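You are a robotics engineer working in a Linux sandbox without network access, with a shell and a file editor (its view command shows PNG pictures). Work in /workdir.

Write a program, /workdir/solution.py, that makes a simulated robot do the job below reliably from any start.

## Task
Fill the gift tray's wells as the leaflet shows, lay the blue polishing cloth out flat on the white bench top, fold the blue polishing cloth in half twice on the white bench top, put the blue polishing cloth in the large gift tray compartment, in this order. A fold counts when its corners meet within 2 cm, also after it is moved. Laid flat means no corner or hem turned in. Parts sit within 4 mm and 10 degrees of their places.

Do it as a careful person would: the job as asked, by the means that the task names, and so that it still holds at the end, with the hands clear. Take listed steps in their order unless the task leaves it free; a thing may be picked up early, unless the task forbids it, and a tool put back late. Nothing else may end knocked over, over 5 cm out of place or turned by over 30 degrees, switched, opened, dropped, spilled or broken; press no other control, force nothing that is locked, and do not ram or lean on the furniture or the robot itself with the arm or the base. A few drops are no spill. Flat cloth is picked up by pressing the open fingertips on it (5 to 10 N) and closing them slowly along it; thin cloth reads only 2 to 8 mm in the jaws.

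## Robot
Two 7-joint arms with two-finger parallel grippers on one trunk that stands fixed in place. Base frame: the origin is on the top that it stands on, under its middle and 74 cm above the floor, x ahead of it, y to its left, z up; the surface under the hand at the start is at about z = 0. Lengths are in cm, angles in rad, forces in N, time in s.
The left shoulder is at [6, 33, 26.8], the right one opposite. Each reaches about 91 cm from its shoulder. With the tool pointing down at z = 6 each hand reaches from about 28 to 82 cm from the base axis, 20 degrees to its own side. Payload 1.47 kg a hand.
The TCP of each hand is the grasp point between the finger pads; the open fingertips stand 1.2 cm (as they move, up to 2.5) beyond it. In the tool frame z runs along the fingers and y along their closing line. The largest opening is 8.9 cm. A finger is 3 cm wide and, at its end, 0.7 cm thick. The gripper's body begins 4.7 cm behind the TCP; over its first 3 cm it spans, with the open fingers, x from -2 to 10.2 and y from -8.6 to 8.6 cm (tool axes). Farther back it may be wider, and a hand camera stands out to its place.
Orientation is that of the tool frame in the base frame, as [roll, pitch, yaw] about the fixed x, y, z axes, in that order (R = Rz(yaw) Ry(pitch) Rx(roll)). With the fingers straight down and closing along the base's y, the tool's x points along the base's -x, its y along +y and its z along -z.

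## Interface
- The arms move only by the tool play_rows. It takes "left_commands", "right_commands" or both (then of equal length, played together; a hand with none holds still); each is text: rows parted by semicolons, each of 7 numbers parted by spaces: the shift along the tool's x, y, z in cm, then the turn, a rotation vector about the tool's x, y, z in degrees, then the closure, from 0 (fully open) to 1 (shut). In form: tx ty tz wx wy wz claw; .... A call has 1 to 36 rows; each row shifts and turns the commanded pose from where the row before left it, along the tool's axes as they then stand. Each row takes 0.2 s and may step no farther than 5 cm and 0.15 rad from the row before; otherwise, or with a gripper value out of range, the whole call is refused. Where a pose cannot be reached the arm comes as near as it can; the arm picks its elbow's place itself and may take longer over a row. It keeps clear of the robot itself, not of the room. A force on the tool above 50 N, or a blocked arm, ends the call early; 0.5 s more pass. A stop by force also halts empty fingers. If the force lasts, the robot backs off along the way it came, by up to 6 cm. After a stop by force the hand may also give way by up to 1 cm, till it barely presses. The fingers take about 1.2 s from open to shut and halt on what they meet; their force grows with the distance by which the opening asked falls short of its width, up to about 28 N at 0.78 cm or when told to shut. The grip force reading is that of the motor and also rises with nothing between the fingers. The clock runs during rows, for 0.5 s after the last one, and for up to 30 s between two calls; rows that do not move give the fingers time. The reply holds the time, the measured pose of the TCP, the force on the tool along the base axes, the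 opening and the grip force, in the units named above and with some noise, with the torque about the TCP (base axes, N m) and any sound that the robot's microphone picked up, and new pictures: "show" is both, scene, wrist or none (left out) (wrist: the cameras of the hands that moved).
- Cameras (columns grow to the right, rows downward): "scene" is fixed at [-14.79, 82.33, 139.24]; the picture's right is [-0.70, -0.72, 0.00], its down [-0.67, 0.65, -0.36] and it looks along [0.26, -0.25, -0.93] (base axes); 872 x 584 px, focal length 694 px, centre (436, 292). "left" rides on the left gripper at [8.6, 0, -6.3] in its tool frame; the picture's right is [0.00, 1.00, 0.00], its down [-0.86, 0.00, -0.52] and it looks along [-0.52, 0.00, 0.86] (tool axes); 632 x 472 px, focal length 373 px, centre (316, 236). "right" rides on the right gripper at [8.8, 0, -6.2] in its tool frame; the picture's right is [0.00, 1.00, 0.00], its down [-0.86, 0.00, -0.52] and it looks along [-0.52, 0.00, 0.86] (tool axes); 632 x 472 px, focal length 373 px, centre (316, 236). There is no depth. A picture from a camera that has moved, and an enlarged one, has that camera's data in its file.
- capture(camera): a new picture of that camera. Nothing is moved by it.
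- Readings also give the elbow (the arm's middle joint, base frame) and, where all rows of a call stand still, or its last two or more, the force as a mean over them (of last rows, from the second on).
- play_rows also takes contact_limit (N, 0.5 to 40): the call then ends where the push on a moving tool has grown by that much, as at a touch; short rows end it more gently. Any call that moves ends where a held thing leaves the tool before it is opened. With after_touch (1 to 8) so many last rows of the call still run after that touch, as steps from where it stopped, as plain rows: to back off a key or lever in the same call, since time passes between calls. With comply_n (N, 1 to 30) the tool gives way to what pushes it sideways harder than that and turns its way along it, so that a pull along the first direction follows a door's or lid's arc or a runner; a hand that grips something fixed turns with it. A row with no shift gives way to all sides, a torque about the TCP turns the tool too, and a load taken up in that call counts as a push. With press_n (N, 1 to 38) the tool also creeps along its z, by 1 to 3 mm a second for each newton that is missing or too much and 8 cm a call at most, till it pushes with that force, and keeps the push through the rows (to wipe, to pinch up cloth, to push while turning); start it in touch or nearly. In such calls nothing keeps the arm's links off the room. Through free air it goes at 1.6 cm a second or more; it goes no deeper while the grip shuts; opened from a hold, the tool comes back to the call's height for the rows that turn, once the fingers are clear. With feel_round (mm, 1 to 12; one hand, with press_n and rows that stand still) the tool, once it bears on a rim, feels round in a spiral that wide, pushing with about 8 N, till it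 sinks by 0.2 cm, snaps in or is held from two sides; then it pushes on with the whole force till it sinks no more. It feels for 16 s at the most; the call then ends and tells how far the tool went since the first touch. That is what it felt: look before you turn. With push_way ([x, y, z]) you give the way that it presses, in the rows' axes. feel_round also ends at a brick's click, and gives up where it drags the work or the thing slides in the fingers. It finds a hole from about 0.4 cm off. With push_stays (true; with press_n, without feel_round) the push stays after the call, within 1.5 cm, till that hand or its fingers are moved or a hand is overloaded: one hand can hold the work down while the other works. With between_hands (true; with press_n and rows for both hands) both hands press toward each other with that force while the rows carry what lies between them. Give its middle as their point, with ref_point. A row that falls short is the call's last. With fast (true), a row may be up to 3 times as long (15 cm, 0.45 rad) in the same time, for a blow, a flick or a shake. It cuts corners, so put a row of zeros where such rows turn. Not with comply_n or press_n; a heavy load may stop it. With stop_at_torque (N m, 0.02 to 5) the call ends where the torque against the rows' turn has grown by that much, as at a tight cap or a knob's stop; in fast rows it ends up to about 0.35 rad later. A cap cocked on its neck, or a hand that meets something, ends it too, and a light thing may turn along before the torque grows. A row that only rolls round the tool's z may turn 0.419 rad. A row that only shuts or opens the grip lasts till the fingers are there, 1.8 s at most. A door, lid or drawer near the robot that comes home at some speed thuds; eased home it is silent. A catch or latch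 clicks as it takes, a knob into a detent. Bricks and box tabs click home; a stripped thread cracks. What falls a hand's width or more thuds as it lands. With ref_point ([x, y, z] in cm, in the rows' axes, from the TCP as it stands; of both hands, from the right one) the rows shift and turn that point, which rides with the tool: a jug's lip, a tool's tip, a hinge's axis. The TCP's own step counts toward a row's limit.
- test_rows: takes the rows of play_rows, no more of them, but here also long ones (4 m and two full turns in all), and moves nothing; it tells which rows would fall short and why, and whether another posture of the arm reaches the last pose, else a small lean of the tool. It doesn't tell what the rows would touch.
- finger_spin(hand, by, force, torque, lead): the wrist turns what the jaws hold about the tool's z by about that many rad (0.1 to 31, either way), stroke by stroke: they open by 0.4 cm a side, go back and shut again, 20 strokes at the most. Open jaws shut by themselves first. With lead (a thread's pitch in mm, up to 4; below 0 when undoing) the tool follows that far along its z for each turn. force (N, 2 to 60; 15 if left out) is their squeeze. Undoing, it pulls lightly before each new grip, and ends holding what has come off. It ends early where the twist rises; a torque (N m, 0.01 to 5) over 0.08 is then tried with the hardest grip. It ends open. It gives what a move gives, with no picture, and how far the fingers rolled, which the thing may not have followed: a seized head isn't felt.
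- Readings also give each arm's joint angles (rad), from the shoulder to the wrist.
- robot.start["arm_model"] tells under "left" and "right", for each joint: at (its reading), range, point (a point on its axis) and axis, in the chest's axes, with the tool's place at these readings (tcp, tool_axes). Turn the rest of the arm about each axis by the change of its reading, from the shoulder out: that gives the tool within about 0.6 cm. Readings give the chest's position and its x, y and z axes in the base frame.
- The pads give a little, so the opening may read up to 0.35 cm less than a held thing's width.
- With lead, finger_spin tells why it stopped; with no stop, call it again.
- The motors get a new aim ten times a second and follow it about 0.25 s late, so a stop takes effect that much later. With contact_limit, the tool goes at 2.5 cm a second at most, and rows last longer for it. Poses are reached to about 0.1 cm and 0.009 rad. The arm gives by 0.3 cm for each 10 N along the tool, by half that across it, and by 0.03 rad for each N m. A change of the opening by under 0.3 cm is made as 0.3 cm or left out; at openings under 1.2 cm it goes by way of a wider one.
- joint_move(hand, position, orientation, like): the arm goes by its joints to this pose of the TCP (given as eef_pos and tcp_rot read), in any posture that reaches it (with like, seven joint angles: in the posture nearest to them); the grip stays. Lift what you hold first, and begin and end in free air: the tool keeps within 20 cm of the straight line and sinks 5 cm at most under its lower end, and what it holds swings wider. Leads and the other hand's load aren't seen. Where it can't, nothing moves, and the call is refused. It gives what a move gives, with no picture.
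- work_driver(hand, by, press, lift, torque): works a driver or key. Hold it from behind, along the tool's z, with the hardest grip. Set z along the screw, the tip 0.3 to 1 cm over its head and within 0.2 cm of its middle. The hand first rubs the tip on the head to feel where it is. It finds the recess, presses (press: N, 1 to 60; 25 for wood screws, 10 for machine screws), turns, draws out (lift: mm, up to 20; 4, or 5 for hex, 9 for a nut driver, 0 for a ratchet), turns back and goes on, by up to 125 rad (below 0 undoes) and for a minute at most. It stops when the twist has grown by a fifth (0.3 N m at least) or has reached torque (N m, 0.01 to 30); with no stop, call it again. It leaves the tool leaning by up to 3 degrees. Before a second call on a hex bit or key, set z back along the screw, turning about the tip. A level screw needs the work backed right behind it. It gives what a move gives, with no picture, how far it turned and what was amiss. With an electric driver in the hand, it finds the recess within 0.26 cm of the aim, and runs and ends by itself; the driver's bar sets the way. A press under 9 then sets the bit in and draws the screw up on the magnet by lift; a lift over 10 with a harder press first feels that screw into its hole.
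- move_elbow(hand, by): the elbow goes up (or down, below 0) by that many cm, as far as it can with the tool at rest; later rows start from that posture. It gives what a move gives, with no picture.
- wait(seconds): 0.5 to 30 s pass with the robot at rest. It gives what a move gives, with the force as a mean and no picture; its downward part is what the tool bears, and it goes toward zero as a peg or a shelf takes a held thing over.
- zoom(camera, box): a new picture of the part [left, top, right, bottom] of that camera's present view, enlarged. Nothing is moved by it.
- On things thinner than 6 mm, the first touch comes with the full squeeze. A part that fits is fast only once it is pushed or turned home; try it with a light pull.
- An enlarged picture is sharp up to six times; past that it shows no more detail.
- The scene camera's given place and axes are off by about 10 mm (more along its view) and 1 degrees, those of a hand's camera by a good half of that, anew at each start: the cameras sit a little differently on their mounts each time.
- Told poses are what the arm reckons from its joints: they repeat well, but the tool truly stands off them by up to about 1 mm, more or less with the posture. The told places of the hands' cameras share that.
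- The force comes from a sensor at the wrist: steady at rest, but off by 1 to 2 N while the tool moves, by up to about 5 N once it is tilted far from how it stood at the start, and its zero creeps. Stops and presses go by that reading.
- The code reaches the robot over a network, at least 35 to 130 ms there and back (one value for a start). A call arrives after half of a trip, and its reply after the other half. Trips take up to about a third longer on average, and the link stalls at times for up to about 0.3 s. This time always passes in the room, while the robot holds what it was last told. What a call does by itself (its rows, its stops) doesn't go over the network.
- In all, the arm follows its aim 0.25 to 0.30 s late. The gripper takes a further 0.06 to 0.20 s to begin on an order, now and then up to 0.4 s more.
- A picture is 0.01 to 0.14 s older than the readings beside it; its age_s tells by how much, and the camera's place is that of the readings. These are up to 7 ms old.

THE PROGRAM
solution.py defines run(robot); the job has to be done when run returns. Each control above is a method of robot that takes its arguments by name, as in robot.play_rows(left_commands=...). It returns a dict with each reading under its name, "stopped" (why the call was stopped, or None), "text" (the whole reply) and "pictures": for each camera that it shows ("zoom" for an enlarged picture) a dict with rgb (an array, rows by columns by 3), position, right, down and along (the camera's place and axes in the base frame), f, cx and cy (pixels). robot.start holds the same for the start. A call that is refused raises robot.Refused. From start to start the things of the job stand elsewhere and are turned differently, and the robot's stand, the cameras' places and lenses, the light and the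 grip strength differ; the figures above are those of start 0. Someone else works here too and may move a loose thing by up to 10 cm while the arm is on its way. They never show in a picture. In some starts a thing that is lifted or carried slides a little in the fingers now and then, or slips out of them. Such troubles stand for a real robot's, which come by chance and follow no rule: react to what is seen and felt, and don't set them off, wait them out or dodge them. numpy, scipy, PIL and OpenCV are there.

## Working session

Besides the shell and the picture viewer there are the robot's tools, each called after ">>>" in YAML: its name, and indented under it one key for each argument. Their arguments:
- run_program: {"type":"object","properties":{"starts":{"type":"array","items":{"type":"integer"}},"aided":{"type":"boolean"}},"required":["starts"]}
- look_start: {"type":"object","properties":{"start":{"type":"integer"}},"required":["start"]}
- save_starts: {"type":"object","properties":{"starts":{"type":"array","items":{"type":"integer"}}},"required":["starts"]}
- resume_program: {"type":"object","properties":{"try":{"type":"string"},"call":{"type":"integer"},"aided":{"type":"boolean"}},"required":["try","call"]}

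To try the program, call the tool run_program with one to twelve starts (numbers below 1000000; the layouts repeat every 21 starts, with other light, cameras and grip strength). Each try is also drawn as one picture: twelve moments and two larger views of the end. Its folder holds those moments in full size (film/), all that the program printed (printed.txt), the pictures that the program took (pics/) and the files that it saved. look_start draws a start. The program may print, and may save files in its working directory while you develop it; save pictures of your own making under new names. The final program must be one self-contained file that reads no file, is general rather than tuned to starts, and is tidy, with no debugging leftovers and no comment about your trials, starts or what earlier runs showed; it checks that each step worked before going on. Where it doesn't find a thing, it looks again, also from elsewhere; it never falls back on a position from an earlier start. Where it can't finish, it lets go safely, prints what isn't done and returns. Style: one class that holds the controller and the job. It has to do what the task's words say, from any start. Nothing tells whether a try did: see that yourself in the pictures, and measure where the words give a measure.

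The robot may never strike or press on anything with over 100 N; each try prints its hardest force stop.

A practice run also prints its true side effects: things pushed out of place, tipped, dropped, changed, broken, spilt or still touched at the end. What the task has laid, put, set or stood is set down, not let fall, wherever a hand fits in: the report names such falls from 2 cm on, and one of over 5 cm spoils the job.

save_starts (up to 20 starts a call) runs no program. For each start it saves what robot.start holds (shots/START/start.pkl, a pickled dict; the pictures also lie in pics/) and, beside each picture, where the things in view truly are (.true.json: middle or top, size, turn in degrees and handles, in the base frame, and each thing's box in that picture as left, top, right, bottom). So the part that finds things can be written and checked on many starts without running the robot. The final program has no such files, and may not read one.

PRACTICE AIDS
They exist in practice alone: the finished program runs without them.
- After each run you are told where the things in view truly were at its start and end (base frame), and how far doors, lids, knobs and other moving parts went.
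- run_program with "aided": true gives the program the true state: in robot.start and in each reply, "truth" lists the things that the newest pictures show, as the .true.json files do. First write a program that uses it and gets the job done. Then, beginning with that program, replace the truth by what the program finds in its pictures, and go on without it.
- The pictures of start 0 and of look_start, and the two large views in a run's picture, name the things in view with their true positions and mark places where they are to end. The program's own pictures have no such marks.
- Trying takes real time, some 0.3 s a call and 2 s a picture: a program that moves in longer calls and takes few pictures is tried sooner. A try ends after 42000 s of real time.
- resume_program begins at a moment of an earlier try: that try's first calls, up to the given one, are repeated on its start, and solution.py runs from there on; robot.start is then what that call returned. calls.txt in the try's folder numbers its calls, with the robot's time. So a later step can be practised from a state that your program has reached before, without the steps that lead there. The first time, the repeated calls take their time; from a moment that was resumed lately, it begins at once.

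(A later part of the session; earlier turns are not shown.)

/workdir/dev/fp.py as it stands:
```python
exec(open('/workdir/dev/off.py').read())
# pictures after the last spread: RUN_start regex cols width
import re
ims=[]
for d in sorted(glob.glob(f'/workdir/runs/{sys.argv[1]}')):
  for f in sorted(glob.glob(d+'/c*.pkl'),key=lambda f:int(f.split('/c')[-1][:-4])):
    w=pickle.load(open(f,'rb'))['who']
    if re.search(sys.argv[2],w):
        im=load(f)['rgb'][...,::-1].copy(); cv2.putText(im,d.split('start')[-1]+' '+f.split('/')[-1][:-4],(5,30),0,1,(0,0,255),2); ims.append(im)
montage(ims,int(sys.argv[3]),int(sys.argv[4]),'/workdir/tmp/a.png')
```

View /workdir/tmp/a.png

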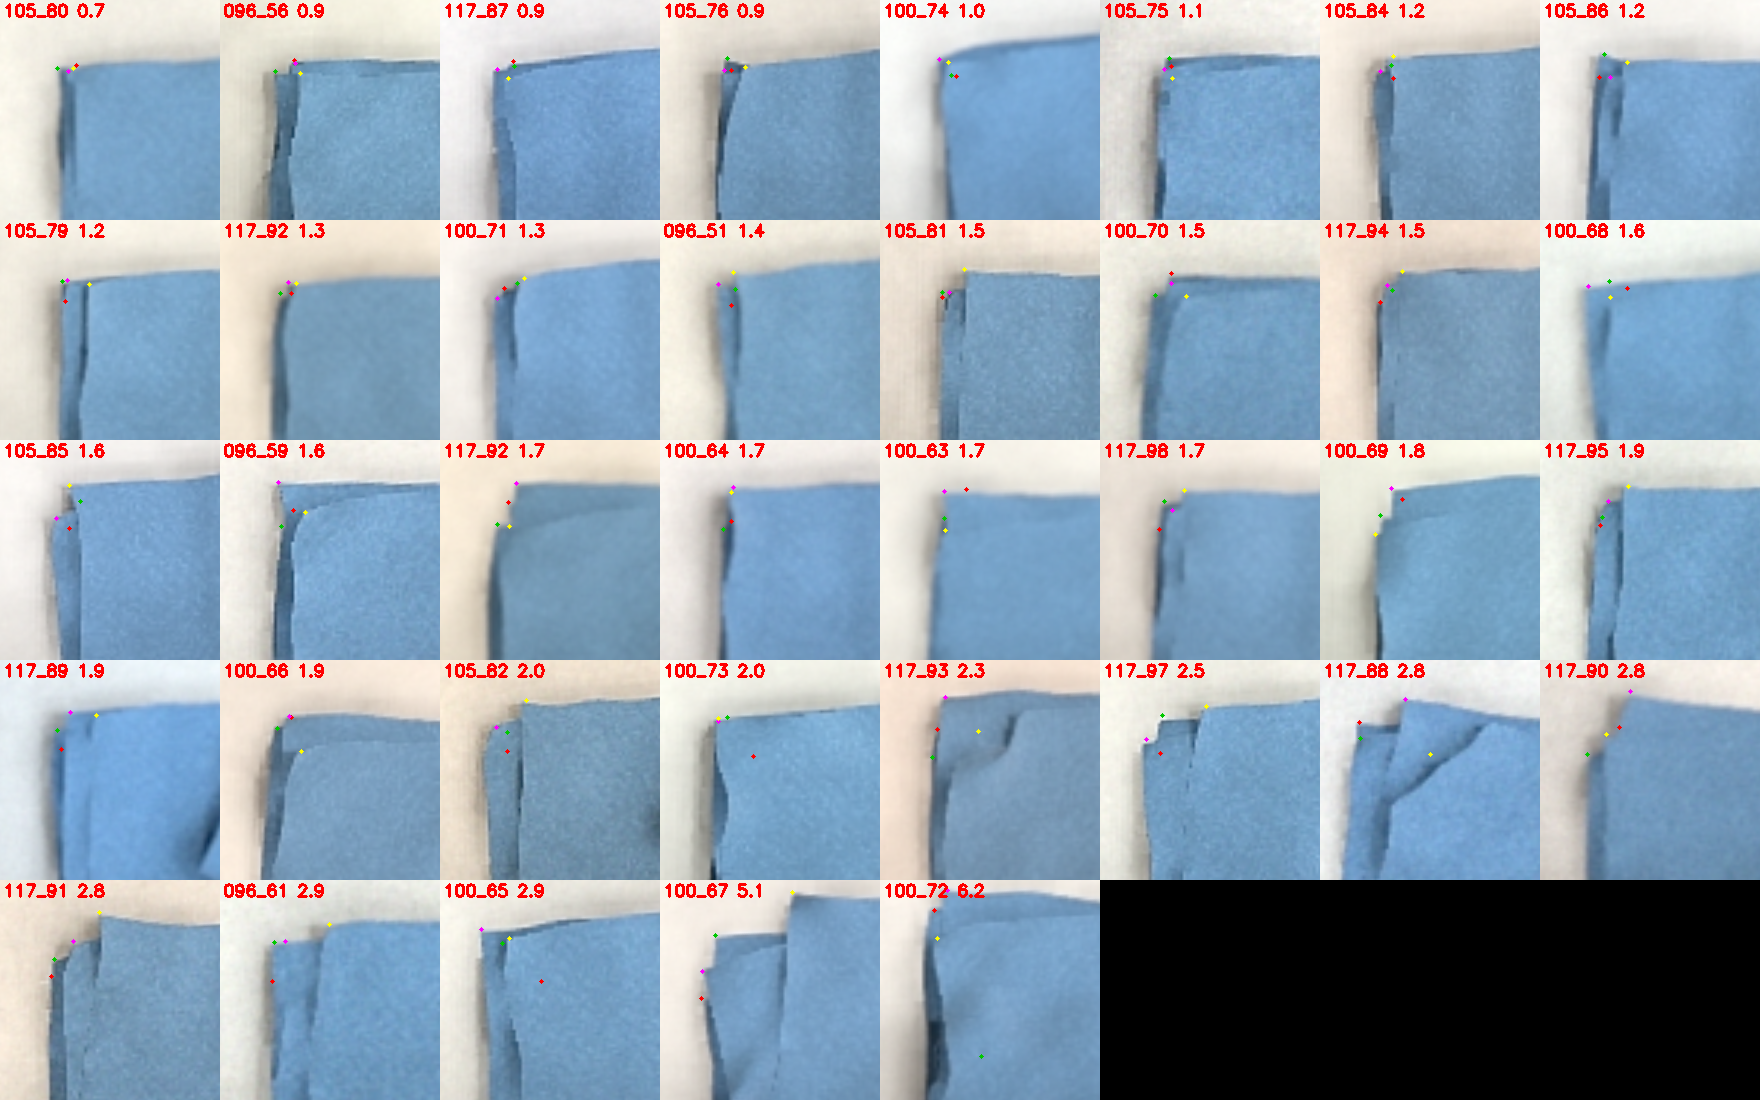

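```bash
cd /workdir && for k in fold_across lay_in_tray; do echo $k; grep -h "$k>take_overhang>grip" runs/{096,100,105,117}_*/log.txt | grep -o "w=[0-9.]*,g=[0-9]*" | grep -v "w=[56]" | sort | uniq -c | tr '\n' ' '; echo; done; echo pinch; grep -h "bite>pinch" runs/{105,117}_*/log.txt | grep -o "w=[0-9.]*" | sort | uniq -c | tr '\n' ' '; echo; grep -h "fold_lengthwise>pinch" runs/{100,105,117}_*/log.txt | grep -o "w=[0-9.]*" | sort | uniq -c | tr '\n' ' '; grep "lay_in_tray>take_overhang>grip" runs/117_start92/log.txt | cut -c1-200;  python3 dev/fp.py '117_start92' 'lay_in_tray>take_overhang>move' 4 480
```

```text
fold_across
      3 w=0.19,g=27       1 w=0.19,g=28       2 w=0.2,g=26       3 w=0.2,g=27       1 w=0.2,g=28       1 w=0.21,g=27       1 w=0.21,g=28       2 w=0.22,g=27       1 w=0.23,g=20       1 w=0.23,g=21       3 w=0.23,g=24       1 w=0.23,g=25       1 w=0.23,g=26       1 w=0.23,g=27       4 w=0.23,g=28       1 w=0.23,g=6       1 w=0.23,g=7       2 w=0.23,g=8       2 w=0.23,g=9       1 w=0.24,g=10       1 w=0.24,g=11       2 w=0.24,g=20       2 w=0.24,g=25       1 w=0.24,g=26       4 w=0.24,g=27       3 w=0.24,g=28       2 w=0.24,g=6       2 w=0.25,g=7       2 w=0.27,g=3       3 w=0.27,g=4       1 w=0.27,g=5       2 w=0.28,g=6       2 w=0.28,g=7       2 w=0.29,g=13       1 w=0.29,g=2       3 w=0.29,g=3       2 w=0.31,g=11       2 w=0.32,g=5       2 w=0.32,g=6       2 w=0.35,g=9       2 w=0.68,g=22       1 w=0.97,g=20       1 w=0.97,g=21       2 w=1.08,g=24 
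lay_in_tray
      2 w=0.31,g=27       2 w=0.31,g=28       2 w=0.31,g=8       2 w=0.32,g=28       2 w=0.32,g=9       2 w=0.33,g=17       1 w=0.33,g=27       3 w=0.33,g=28       1 w=0.34,g=24       1 w=0.34,g=25       1 w=0.34,g=27       1 w=0.34,g=28       2 w=0.35,g=11       2 w=0.35,g=26       1 w=0.35,g=27       1 w=0.35,g=28       6 w=0.36,g=27       4 w=0.36,g=28       2 w=0.37,g=28       1 w=0.38,g=20       1 w=0.38,g=21       2 w=0.39,g=20       1 w=0.39,g=24       1 w=0.39,g=25       2 w=0.39,g=27       2 w=0.4,g=10       2 w=0.4,g=20       2 w=0.4,g=22       1 w=0.4,g=8       3 w=0.4,g=9       2 w=0.41,g=21       1 w=0.41,g=7       1 w=0.41,g=8       2 w=0.44,g=8       2 w=0.48,g=27       2 w=0.49,g=28       1 w=0.52,g=27       1 w=0.52,g=28       2 w=0.53,g=27       2 w=0.65,g=21       2 w=0.67,g=4       1 w=0.68,g=1       1 w=0.68,g=2       1 w=0.8,g=24       1 w=0.8,g=25       1 w=0.81,g=19       1 w=0.81,g=20       1 w=0.89,g=27       2 w=0.91,g=24       2 w=0.92,g=24       1 w=0.92,g=27       2 w=0.99,g=24       2 w=1.05,g=22       2 w=1.06,g=24       2 w=1.06,g=25       1 w=1.09,g=24       1 w=1.09,g=25       2 w=1.18,g=28 
pinch
      5 w=0.0       2 w=0.03       2 w=0.15       7 w=0.16       2 w=0.17       6 w=0.19      16 w=0.2      23 w=0.21      32 w=0.23      30 w=0.24       2 w=0.25       6 w=0.27       4 w=0.28       3 w=0.32       1 w=0.37       2 w=0.65       1 w=0.86 
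      2 w=0.18       4 w=0.19      17 w=0.2      16 w=0.21       6 w=0.23      10 w=0.24       2 w=0.25       1 w=0.26       3 w=0.27       2 w=0.28       2 w=0.29       1 w=0.3       3 w=0.32       1 w=0.33       1 w=0.35       1 w=0.36       1 w=0.39       1 w=0.44 #425 [1187s t=849] pack_cloth>lay_in_tray>take_overhang>grip l [ -7.7   52.65   0.66 -89.99 -77.61  -0.02] z=0.66 F=[-4.3 -1.1  0.5] M=[-5. 14. -1.] w=1.06,g=24.6 q3,7=-2.3,-0.8
#426 [1190s t=850] pack_cloth>lay_in_tray>take_overhang>grip l [ -7.7   52.65   0.66 -89.99 -77.61  -0.02] z=0.66 F=[-4.2 -0.9  0.5] M=[-6. 14. -2.] w=1.06,g=24.8 q3,7=-2.3,-0.8
#427 [1193s t=852] pack_cloth>lay_in_tray>take_overhang>grip l [ -7.48  52.59   0.68 -90.29 -78.07   0.07] z=0.68 F=[-0.7 -0.2  0.6] M=[-3.  6.  1.] w=6.04,g=0.1 q3,7=-2.3,-0.8
#431 [1206s t=860] pack_cloth>lay_in_tray>take_overhang>grip l [ -7.69  51.48   0.19 -90.2  -78.53   0.11] z=0.19 F=[-5.3 -3.  10.6] M=[ -7. -17.  -3.] w=0.99,g=24.6 q3,7=-2.3,-0.8
#432 [1211s t=861] pack_cloth>lay_in_tray>take_overhang>grip l [ -7.69  51.48   0.2  -90.25 -78.53   0.19] z=0.2 F=[-5.2 -2.9 10.3] M=[ -6. -17.  -2.] w=0.99,g=24.3 q3,7=-2.3,-0.8
#433 [1224s t=864] pack_cloth>lay_in_tray>take_overhang>grip l [ -7.77  51.53   0.51 -89.94 -79.33  -0.  ] z=0.51 F=[-0.6  0.2  0.2] M=[-7.  0. -7.] w=6.0,g=0.0 q3,7=-2.3,-0.8
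#437 [1238s t=873] pack_cloth>lay_in_tray>take_overhang>grip l [ -7.68  53.35   1.13 -89.66 -77.9    0.1 ] z=1.13 F=[-3.2 -0.7  0.5] M=[-2.  8. -7.] w=1.06,g=25.4 q3,7=-2.3,-0.8
#438 [1243s t=874] pack_cloth>lay_in_tray>take_overhang>grip l [ -7.68  53.35   1.13 -89.66 -77.9    0.1 ] z=1.13 F=[-3.2 -0.7  0.4] M=[-1.  7. -7.] w=1.06,g=25.4 q3,7=-2.3,-0.8
#439 [1247s t=875] pack_cloth>lay_in_tray>take_overhang>grip l [ -7.58  53.4    1.2  -89.78 -77.9    0.26] z=1.2 F=[-0.5  0.   0.6] M=[-4.  5. -1.] w=6.0,g=0.1 q3,7=-2.3,-0.8
#443 [1259s t=883] pack_cloth>lay_in_tray>take_overhang>grip l [ -7.71  50.42   0.66 -90.13 -77.9   -0.07] z=0.66 F=[-3.1 -0.4  0.1] M=[-2.  5. -5.] w=0.91,g=24.3 q3,7=-2.3,-0.8
#444 [1263s t=884] pack_cloth>lay_in_tray>take_overhang>grip l [ -7.71  50.42   0.66 -90.13 -77.9   -0.07] z=0.66 F=[-3.2 -0.4  0.1] M=[-2.  5. -6.] w=0.91,g=24.1 q3,7=-2.3,-0.8
#445 [1267s t=886] pack_cloth>lay_in_tray>take_overhang>grip l [ -7.56  50.39   0.65 -89.99 -77.78  -0.02] z=0.65 F=[-0.7  0.1  0.1] M=[-4. -4. -4.] w=6.0,g=0.1 q3,7=-2.3,-0.8
#449 [1279s t=894] pack_cloth>lay_in_tray>take_overhang>grip l [ -7.69  52.17   0.1  -89.94 -78.41   0.  ] z=0.1 F=[-3.8 -0.2 12.9] M=[ -9. -19.   4.] w=1.18,g=28.0 q3,7=-2.3,-0.8
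#450 [1284s t=895] pack_cloth>lay_in_tray>take_overhang>grip l [ -7.69  52.17   0.1  -90.06 -78.47   0.16] z=0.1 F=[-3.9 -0.2 13.2] M=[ -7. -20.   0.] w=1.18,g=28.3 q3,7=-2.3,-0.8
#451 [1293s t=898] pack_cloth>lay_in_tray>take_overhang>grip l [ -7.71  52.17   0.2  -90.01 -78.93   0.17] z=0.2 F=[-0.7  0.   0.3] M=[-5.  2. -3.] w=6.04,g=0.1 q3,7=-2.3,-0.8
#810 [2830s t=1744] pack_cloth>lay_in_tray>take_overhang>grip l [ -7.76  52.8    0.71 -90.14 -77.96  -0.37] z=0.71 F=[-3.7 -1.   1.5] M=[ 1. -4. -8.] w=0.34,g=27.6 q3,7=-2.3,-0.8
#811 [2834s t=1745] pack_cloth>lay_in_tray>take_overhang>grip l [ -7.76  52.8    0.71 -90.14 -78.07  -0.37] z=0.71 F=[-3.7 -1.1  1.5] M=[ 1. -5. -6.] w=0.34,g=28.1 q3,7=-2.3,-0.8
```

View /workdir/tmp/a.png

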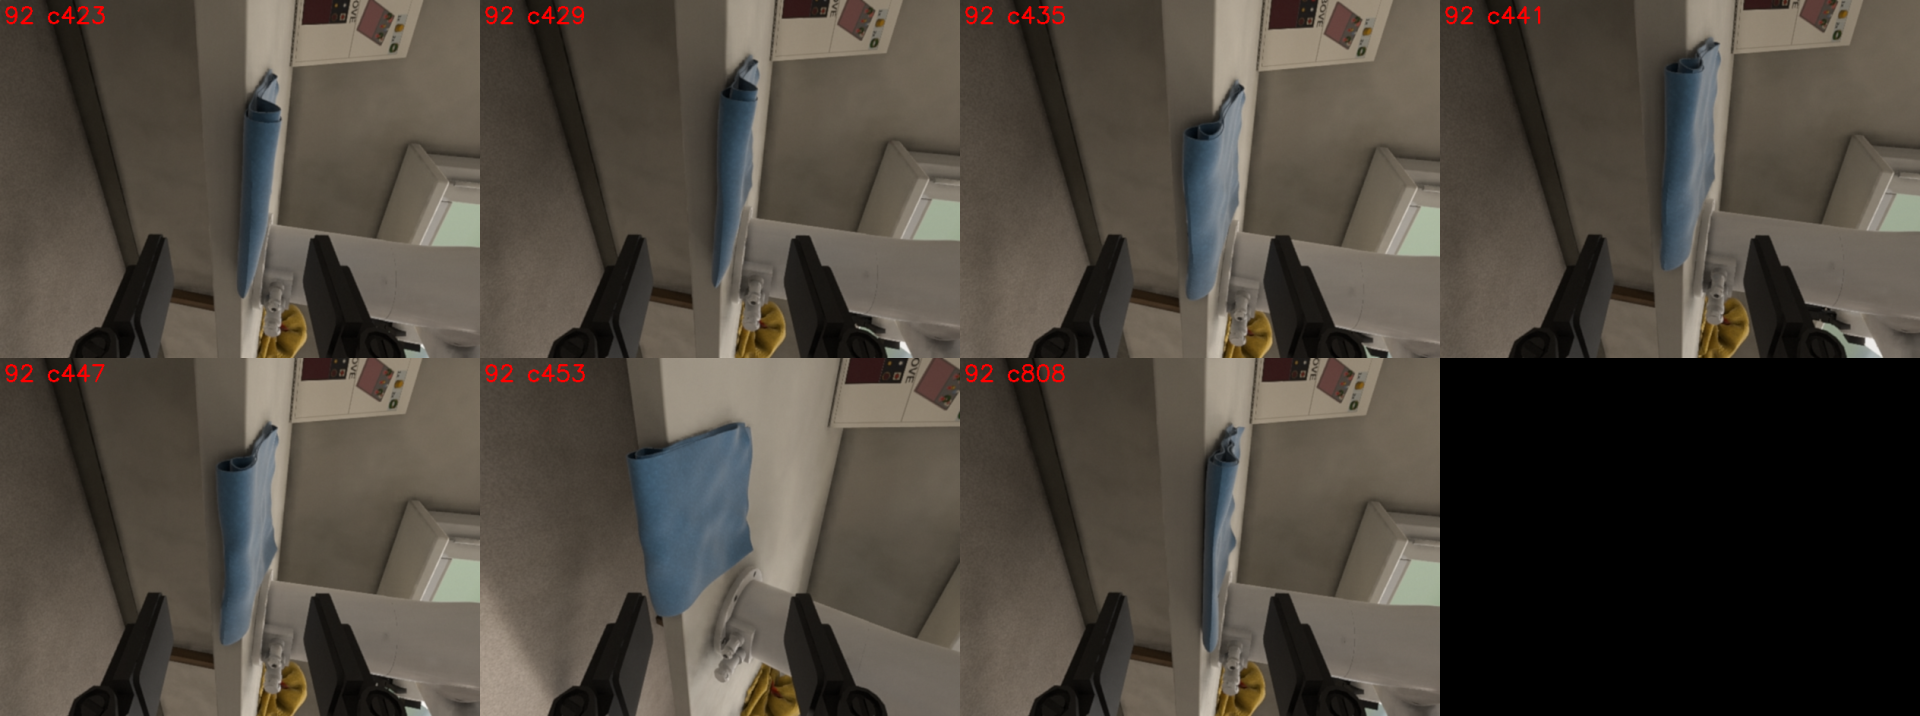

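```bash
cd /workdir && ls && cat mk.sh && wc -l src/* && cat src/00_head.py src/70_fold.py src/80_job.py
```

```text
__pycache__
dev
l.sh
mk.sh
montage.py
pics
runs
s.sh
shots
solution.py
src
src_077
src_078
src_091
src_094
src_096
src_100
src_101
src_105
src_117
start0
tab.py
tmp
v.sh
cat src/[0-8]*.py dev/dbg.py "$@" > solution.py; python3 -m py_compile solution.py
   75 src/00_head.py
  126 src/10_geom.py
  276 src/20_vis.py
  202 src/30_core.py
   95 src/40_look.py
  237 src/50_parts.py
  344 src/60_cloth.py
  119 src/70_fold.py
   43 src/80_job.py
 1517 total
"""Pack a gift set: seat six parts in the tray, then spread, fold and stow the cloth.

Lengths are in cm and angles in degrees. A hand pose is the vector
[x, y, z, yaw, lean_x, lean_y]: yaw is the heading that the hand's camera looks along,
and lean is the way and the angle by which the wrist leans from upright.
"""
from contextlib import contextmanager, suppress
from types import SimpleNamespace

import cv2
import numpy as np
from scipy.optimize import least_squares
from scipy.spatial.transform import Rotation

STEPS = ["filling the wells", "laying the cloth out flat", "folding it twice", "putting it in the large compartment"]

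# The robot.
LEFT, RIGHT = "left", "right"
OTHER = {LEFT: RIGHT, RIGHT: LEFT}
SHOULDER = {LEFT: np.array([6.0, 33.0, 26.8]), RIGHT: np.array([6.0, -33.0, 26.8])}
LINKS = np.array([[0, 0, 0], [0, 0, 0], [0, 0, 29.3], [5.25, 0, 0], [-7.75, 0, 34.26], [0, 0, 0], [-7.6, 0, 9.7], [0, 0, 14.98]])
JOINT_SENSE = {LEFT: np.array([-1, 1, -1, 1, -1, 1, -1]), RIGHT: np.ones(7)}
JOINT_RANGE = np.array([[-3.0, -2.0, -3.0, 0.6, -3.0, -1.6, -2.9], [3.0, 2.0, 3.0, 3.15, 3.0, 3.0, 2.9]])
ARM_SPHERES = [  # link, centre in that link's frame, radius
    [3, 0, -2, 0, 7.5], [3, -7.75, -2, 1.3, 6.0], [3, -7.75, 0, 8.3, 5.2], [3, -7.75, 0, 12, 5.0],
    [4, 0, 0, -19, 5.0], [4, 0, -1, -16, 4.8], [4, 0, -2, -13, 4.8], [4, 0, -3.5, -10, 4.7], [4, 0, -5, -7, 4.6],
    [4, 0, -5, -3.5, 4.6], [4, 0, -5, 0, 4.6], [5, 0, 0, 0, 4.8], [5, -3.8, 0, 0, 4.6],
    [7, 0, 0, -27, 4.4], [7, 0, 0, -23.5, 4.4], [7, 0, 0, -20, 4.4], [7, 0, 0, -16, 4.4],
    [7, 0, -2, -11, 4.0], [7, 0, 2, -11, 4.0], [7, 5.5, 0, -10, 1.5], [7, 8.7, 0, -6.3, 2.3], [7, 10, 0, -8.4, 2.4]]
OPEN = 8.9

# The fixed room: walls and the window sill that overhangs the bench.
BACK_WALL_X, SIDE_WALL_Y, FRONT_EDGE_X = 63.6, 103.0, -4.4
SILL = np.array([[42.0, -200.0, 36.3], [70.0, 29.7, 39.6]])

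# The leaflet's dark drawings, as [leftward, up its slope] from the middle of its foot.
LEAFLET_SLOPE = np.array([0.454, 0.0, 0.891])
LEAFLET_DRAWINGS = np.array([[[11.5, 12.9], [4.4, 11.0], [8.5, 1.5], [15.8, 4.0]],
                             [[-6.8, 11.7], [-13.1, 11.7], [-13.1, 1.3], [-6.8, 1.3]],
                             [[14.3, 24.2], [8.7, 22.8], [12.2, 14.6], [17.8, 16.2]]])

# The tray, in its own frame: x points from the large compartment to the wells.
TRAY_HALF, TRAY_RIM, FOAM_TOP, TRAY_FLOOR = np.array([16.25, 10.0]), 2.2, 1.52, 0.45
COMPARTMENT = np.array([-6.25, 0.0])

# The leaflet's plan in the order of its steps: the part, its well's middle and half its width.
WELLS = [SimpleNamespace(kind=kind, xy=np.array(xy), half=half) for kind, xy, half in [
    ("brooch", (12.7, -6.4), 1.87), ("phial", (12.7, 0.0), 1.37), ("pot", (12.7, 6.4), 2.1),
    ("thimble", (6.6, 0.0), 1.04), ("ring", (6.6, 6.4), 2.1), ("ring", (6.6, -6.4), 2.1)]]

# Each part's size, and the [z, radius] outlines of its coloured piece and of the rest, where that may bound the colour.
PARTS = {kind: SimpleNamespace(width=width, height=height, profile=profile, rest=rest) for kind, width, height, profile, rest in [
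    ("brooch", 3.6, 2.5, [[2.38, 1.2], [2.53, 1.11]], None),
    ("phial", 2.6, 5.2, [[0.0, 1.05], [3.2, 1.27]], [[3.82, 0.92], [5.1, 0.95]]),
    ("pot", 4.0, 3.1, [[2.0, 1.87], [2.58, 1.95]], None),
    ("thimble", 2.0, 2.7, [[-0.2, 0.84], [2.3, 0.82]], None),
    ("ring", 4.0, 2.8, [[2.52, 2.01], [2.6, 2.01]], [[0.05, 2.0], [2.6, 2.01]])]}
GRASP_HEIGHT, CARRY_LIFT = 1.2, 4.6

# Where the hands wait and look from, and how far aside they go to look again.
HOME = {LEFT: np.array([32.0, 58.0, 24.0, -135.0, 0.0, 0.0]), RIGHT: np.array([27.0, -4.0, 26.0, -120.0, 0.0, 0.0])}
PARKED = np.array([30.0, -30.0, 24.0, -150.0, 0.0, 0.0])
SURVEY_POSES = [[22, 70, 32, 0, -22, 0], [32, 52, 34, -90, 0, -18], [20, 83, 34, -90, 0, -18]]
NUDGES = [(0.0, 0.0), (-5.0, -9.0), (6.0, -3.0)]

# The cloth is worked in the lane: the strip of bench, as [x, y, heading], that both hands reach.
CLOTH_SIDE, OVERHANG = 28.7, 3.0
FOLD_GRIPS = [11.5, 9.5]  # how far from the flat cloth's middle the hands pinch it, and where they try next
CORNER_SIDE = 2.3  # how far off its middle, toward its loose corners, the folded cloth is gripped
FLAT_TOLERANCES = np.interp(range(28), [0, 18, 27], [0.65, 0.8, 1.3])  # what a flat corner may lack, in each round of spreading
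CLOTH_TRIES = 4
LANE = np.array([34.7, 25.0, -24.0])
SIDE = {LEFT: 1, RIGHT: -1}
LOOKOUTS = {LEFT: [[32, 22, 44, -114, -9, -19], [41, 38, 44, -114, -7, -15], [24, 62, 40, -90, 0, -16], [8, 72, 40, -90, 0, 0]],
            RIGHT: [[29, 23, 28, -90, 0, -10], [29, 12, 26, -255, 0, 0]]}

    # ------------------------------------------------------------------ folding and stowing the cloth

    def fold_lengthwise(self, frame):
        """Pinch up the cloth along its middle so that it hangs double, and draw it down with its hems trailing."""
        way = heading([1, -1, -1, 1] @ frame.corners) - 90
        reaches = {LEFT: self.fold_reach(frame), RIGHT: -self.fold_grips[0]}
        apart = reaches[LEFT] - reaches[RIGHT]
        spots = {hand: SimpleNamespace(xy=frame.middle + turned([0.17, reach], way), inward=way) for hand, reach in reaches.items()}
        self.touch_down(spots, dict.fromkeys(SIDE, way - 90), 2.0, 4.0, 0.0)
        if not self.pinch(spots, 4.0, 0.0) or max(map(self.width, SIDE)) > 0.38:
            self.play({hand: [self.pose(hand)] * 14 for hand in SIDE}, np.linspace(0.0, 5.0, 14).clip(1.3, 4.4), press_n=8)
            self.fold_grips.reverse()
            raise RuntimeError("the cloth's middle couldn't be pinched into a single pleat")
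        self.steer(SIDE, [[raised(self.tips(hand), 3.0) for hand in SIDE], self.abreast(4, 10, apart, (-90, -90), 5)], 1.8)
        arc = [(9.5, 14.5, 8, 14), (8.5, 13, 8, 13), (3.5, 11.6, 8, 10), (-1.5, 10, 8, 10), (-5.3, 7, 10, 15), (-8, 3.5, 15, 17), (-9.3, 1.2, 17, 20)]
        self.steer(SIDE, [self.abreast(along, z, apart, (-90, -90), splay, back) for along, z, splay, back in arc], 1.5)
        self.slip_off(SIDE, -toward(LANE[2]), 1.0)

    def slide(self, *places):
        """Press on the folded cloth and slide it through places of [x, y, heading of its leading side]."""
        def pressing(x, y, lead):
            lean = np.interp(length([x, y] - SHOULDER[LEFT][:2]), [15, 28], [25, 0])
            return tip_pose((x, y), 0.3 + 1.5 * np.sin(np.radians(lean)), lead - 270, lean * toward(lead - 90), 5.0)

        flat = self.steps([pose_at(place, 0, place[2]) for place in [*places[:1] * 4, *places]], 2.0, 5.0)
        path = np.array([pressing(*pose[[0, 1, 3]]) for pose in flat])
        if self.margin({LEFT: path}, 5.0) < -0.7:
            raise RuntimeError("no room to slide the cloth")
        self.travel(LEFT, shifted(path[0], z=2.0), 5.0)
        self.lower(LEFT, path[0][2] - 0.6, 3, 0.25)
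        self.play({LEFT: shifted(path, z=self.pose(LEFT)[2] - path[0][2])}, press_n=7)
        self.play({LEFT: [shifted(self.pose(LEFT), z=z) for z in (0.7, 1.5, 1.5, 1.5)]})
        self.lift_off([LEFT])

    def see_folded(self, folds, about, xy=None):
        """The frame of the cloth, which should lie folded so many times, lengthwise along about this heading."""
        close = [pose_at(np.add(xy, [0, aside]), 32, -90, (0, lean)) for aside, lean in [(7, -10), (11, 0)] if xy is not None]
        frame = frame_of(self.see_cloth(first=close), about)
        if frame.stray > 2.5 or abs(frame.sides - CLOTH_SIDE / np.array([2, folds, 2, folds])).max() > 2.5:
            raise RuntimeError("the cloth isn't folded neatly")
        return frame

    def slide_to_edge(self, frame):
        """Slide the folded cloth between the arm's foot and the tray, till its frame's near side overhangs the bench.

        Gives the middles of that side and of the opposite one.
        """
        foot = SHOULDER[LEFT][1] + 6.3
        y = min(foot + 11.0, (foot + min(self.on_tray([-16.25, -10.0])[1], self.on_tray([-5.0, -10.0])[1])) / 2)
        size = frame.sides[1::2].mean()
        for tried in range(6):
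            far, way = frame.corners[:2].mean(0), toward(frame.heading)
            spot, goal = np.r_[far - (size - 7) * way, frame.heading + 180], [FRONT_EDGE_X - OVERHANG + 7, y, 180]
            if (abs(spot - goal) < np.array([0.5, 1.5, 5]) * (1 + tried / 4)).all():
                return far - size * way, far
            places = [[31, 38, 95], [22, y - 6, 140], [17, y - 2, 165], [13, y, 180]] if spot[0] > 27 else [goal]
            self.slide(spot, *places)
            frame = self.see_folded(round(CLOTH_SIDE / size), 0, (places[-1][0] + size / 2 - 4, y))
        raise RuntimeError("the cloth couldn't be slid to the edge")

    def take_overhang(self, y):
        """Grip the overhanging cloth by its faces, flat enough to clamp all its layers. Gives the place of the grip."""
        def beside(out, aside, z, lean):
            return tip_pose((FRONT_EDGE_X - out, y + aside), z, -90, (-lean, 0))

        self.travel(LEFT, beside(7.5, 0, 8, 60), 6.0)
        for aside, z in [(0, 0.1), (-1.2, -0.6), (0.8, 0.7), (-2.3, 0.1), (-0.5, -0.9)]:
            self.move(LEFT, beside(7.5, aside, 1.0, 78))
            self.play({LEFT: self.steps([self.pose(LEFT), beside(0.7, aside, z, 78)], 1.0)}, contact_limit=4)
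            self.grip(LEFT, 0.0, 6)
            self.grip(LEFT, 0.0, 2)
            if self.holds_cloth([LEFT]) and self.width(LEFT) < 0.6:
                return self.tips(LEFT)[:2]
            self.grip(LEFT, 6.0)
        self.move(LEFT, beside(7.5, 0, 1.0, 78), beside(7.5, 0, 8, 60))
        raise RuntimeError("the overhanging cloth couldn't be gripped")

    def fold_across(self, near, far):
        """Lay the doubled cloth's overhanging end on its other end."""
        start = self.take_overhang(near[1] + CORNER_SIDE)
        change = far + (start - near) * [-1, 1] - [0.35, 0.4] - start
        arc = [(0.06, 3.5, -60), (0.24, 8, -35), (0.5, 9.5, -5), (0.8, 7.3, 22), (1, 3.8, 40), (1, 1.6, 45)]
        self.steer([LEFT], [[pose_at(start + share * change, z, -90, (lean, 1.5 * z - 2))] for share, z, lean in arc], 1.8)
        self.slip_off([LEFT], toward(0), 1.0)
        self.pat(far + [[-1.8, 0], [-1.8, 5.2]])

    def slip_off(self, hands, out, rise):
        """Open the leaning hands a little, and draw their lower fingers out from under the cloth."""
        ways = []
        for pose in map(self.pose, hands):
            across = axes_of(pose)[:, 1]
            freed = pose + np.r_[0.9 * np.sign(across[2]) * across, 0, 0, 0]
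            ways.append([pose, pose, freed, freed, shifted(freed, 3.2 * out, rise), shifted(freed, 4.2 * out, 5.5)])
        self.follow(dict(zip(hands, self.steps(np.swapaxes(ways, 0, 1), 0.7).swapaxes(0, 1))), 1.8)

    def pat(self, places):
        """Press the folded cloth's layers together at these places."""
        for xy in places:
            above = tip_pose(xy, 5.0, -90)
            self.travel(LEFT, above, 1.3)
            self.lower(LEFT, above[2] - 4.7, 3, 0.3)
            self.move(LEFT, above)

    def lay_in_tray(self, near):
        """Lift the cloth by its overhanging back, and draw it down into the compartment with its corners trailing.

        The fingers stay nearly level, so that the layers droop on each other and don't fan out.
        """
        y = self.take_overhang(near[1] + CORNER_SIDE)[1]
        self.move(LEFT, *(tip_pose((x, y + aside), z, -98, (-70, 0)) for x, aside, z in [(-3, 0, 6), (2, 1, 12), (6, 6, 16)]), step=2.5)
        out = toward(self.tray[2] + 180)
        arc = [(8, 16, -98), (8.5, 12.5, -98), (5, 11, -98), (1, 9, -98), (-3, 6, -94), (-5.6, 3.2, -90)]
        way = [tip_pose(self.on_tray(COMPARTMENT + [x, y - near[1]]), z, self.tray[2] + yaw, 70 * out) for x, z, yaw in arc]
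        self.move(LEFT, way[0])
        self.move(LEFT, *way[1:], step=1.5)
        self.slip_off([LEFT], out, 1.6)
        self.go_home(LEFT)
        self.pat(self.on_tray(COMPARTMENT + [[-6.3, -4], [-6.3, 4], [4, 4.7]]))

    # ------------------------------------------------------------------ the job

    def pack_cloth(self):
        """One go at the cloth's three steps, each checked by eye."""
        self.done = 1
        frame = self.spread_cloth()
        self.done = 2
        self.fold_lengthwise(frame)
        self.stand_back()
        near, far = self.slide_to_edge(self.see_folded(1, LANE[2] - 90))
        self.fold_across(near, far)
        frame = self.see_folded(2, 0, far - [5, 0])
        self.done = 3
        self.survey()
        self.lay_in_tray(self.slide_to_edge(frame)[0])
        frame = self.see_folded(2, self.tray[2], self.on_tray(COMPARTMENT))
        if length(frame.middle - self.on_tray(COMPARTMENT)) > 3.5:
            raise RuntimeError("the cloth doesn't lie within the compartment")
        self.done = 4

    def work(self):
        self.find_bearings()
        self.fill_wells()
        self.go_home(LEFT)
        del self.clutter["cloth"]
        for _ in range(CLOTH_TRIES - 1):
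            with suppress(RuntimeError):
                return self.pack_cloth()
        self.pack_cloth()

    def run(self):
        """Do the job; where it can't be finished, let go safely and tell what isn't done."""
        try:
            self.work()
        except Exception as trouble:
            print(f"Stopped, because {trouble}. Not done: {'; '.join(STEPS[self.done:])}.")
            with suppress(RuntimeError, self.robot.Refused):
                self.stand_back()


def run(robot):
    GiftPacker(robot).run()
```

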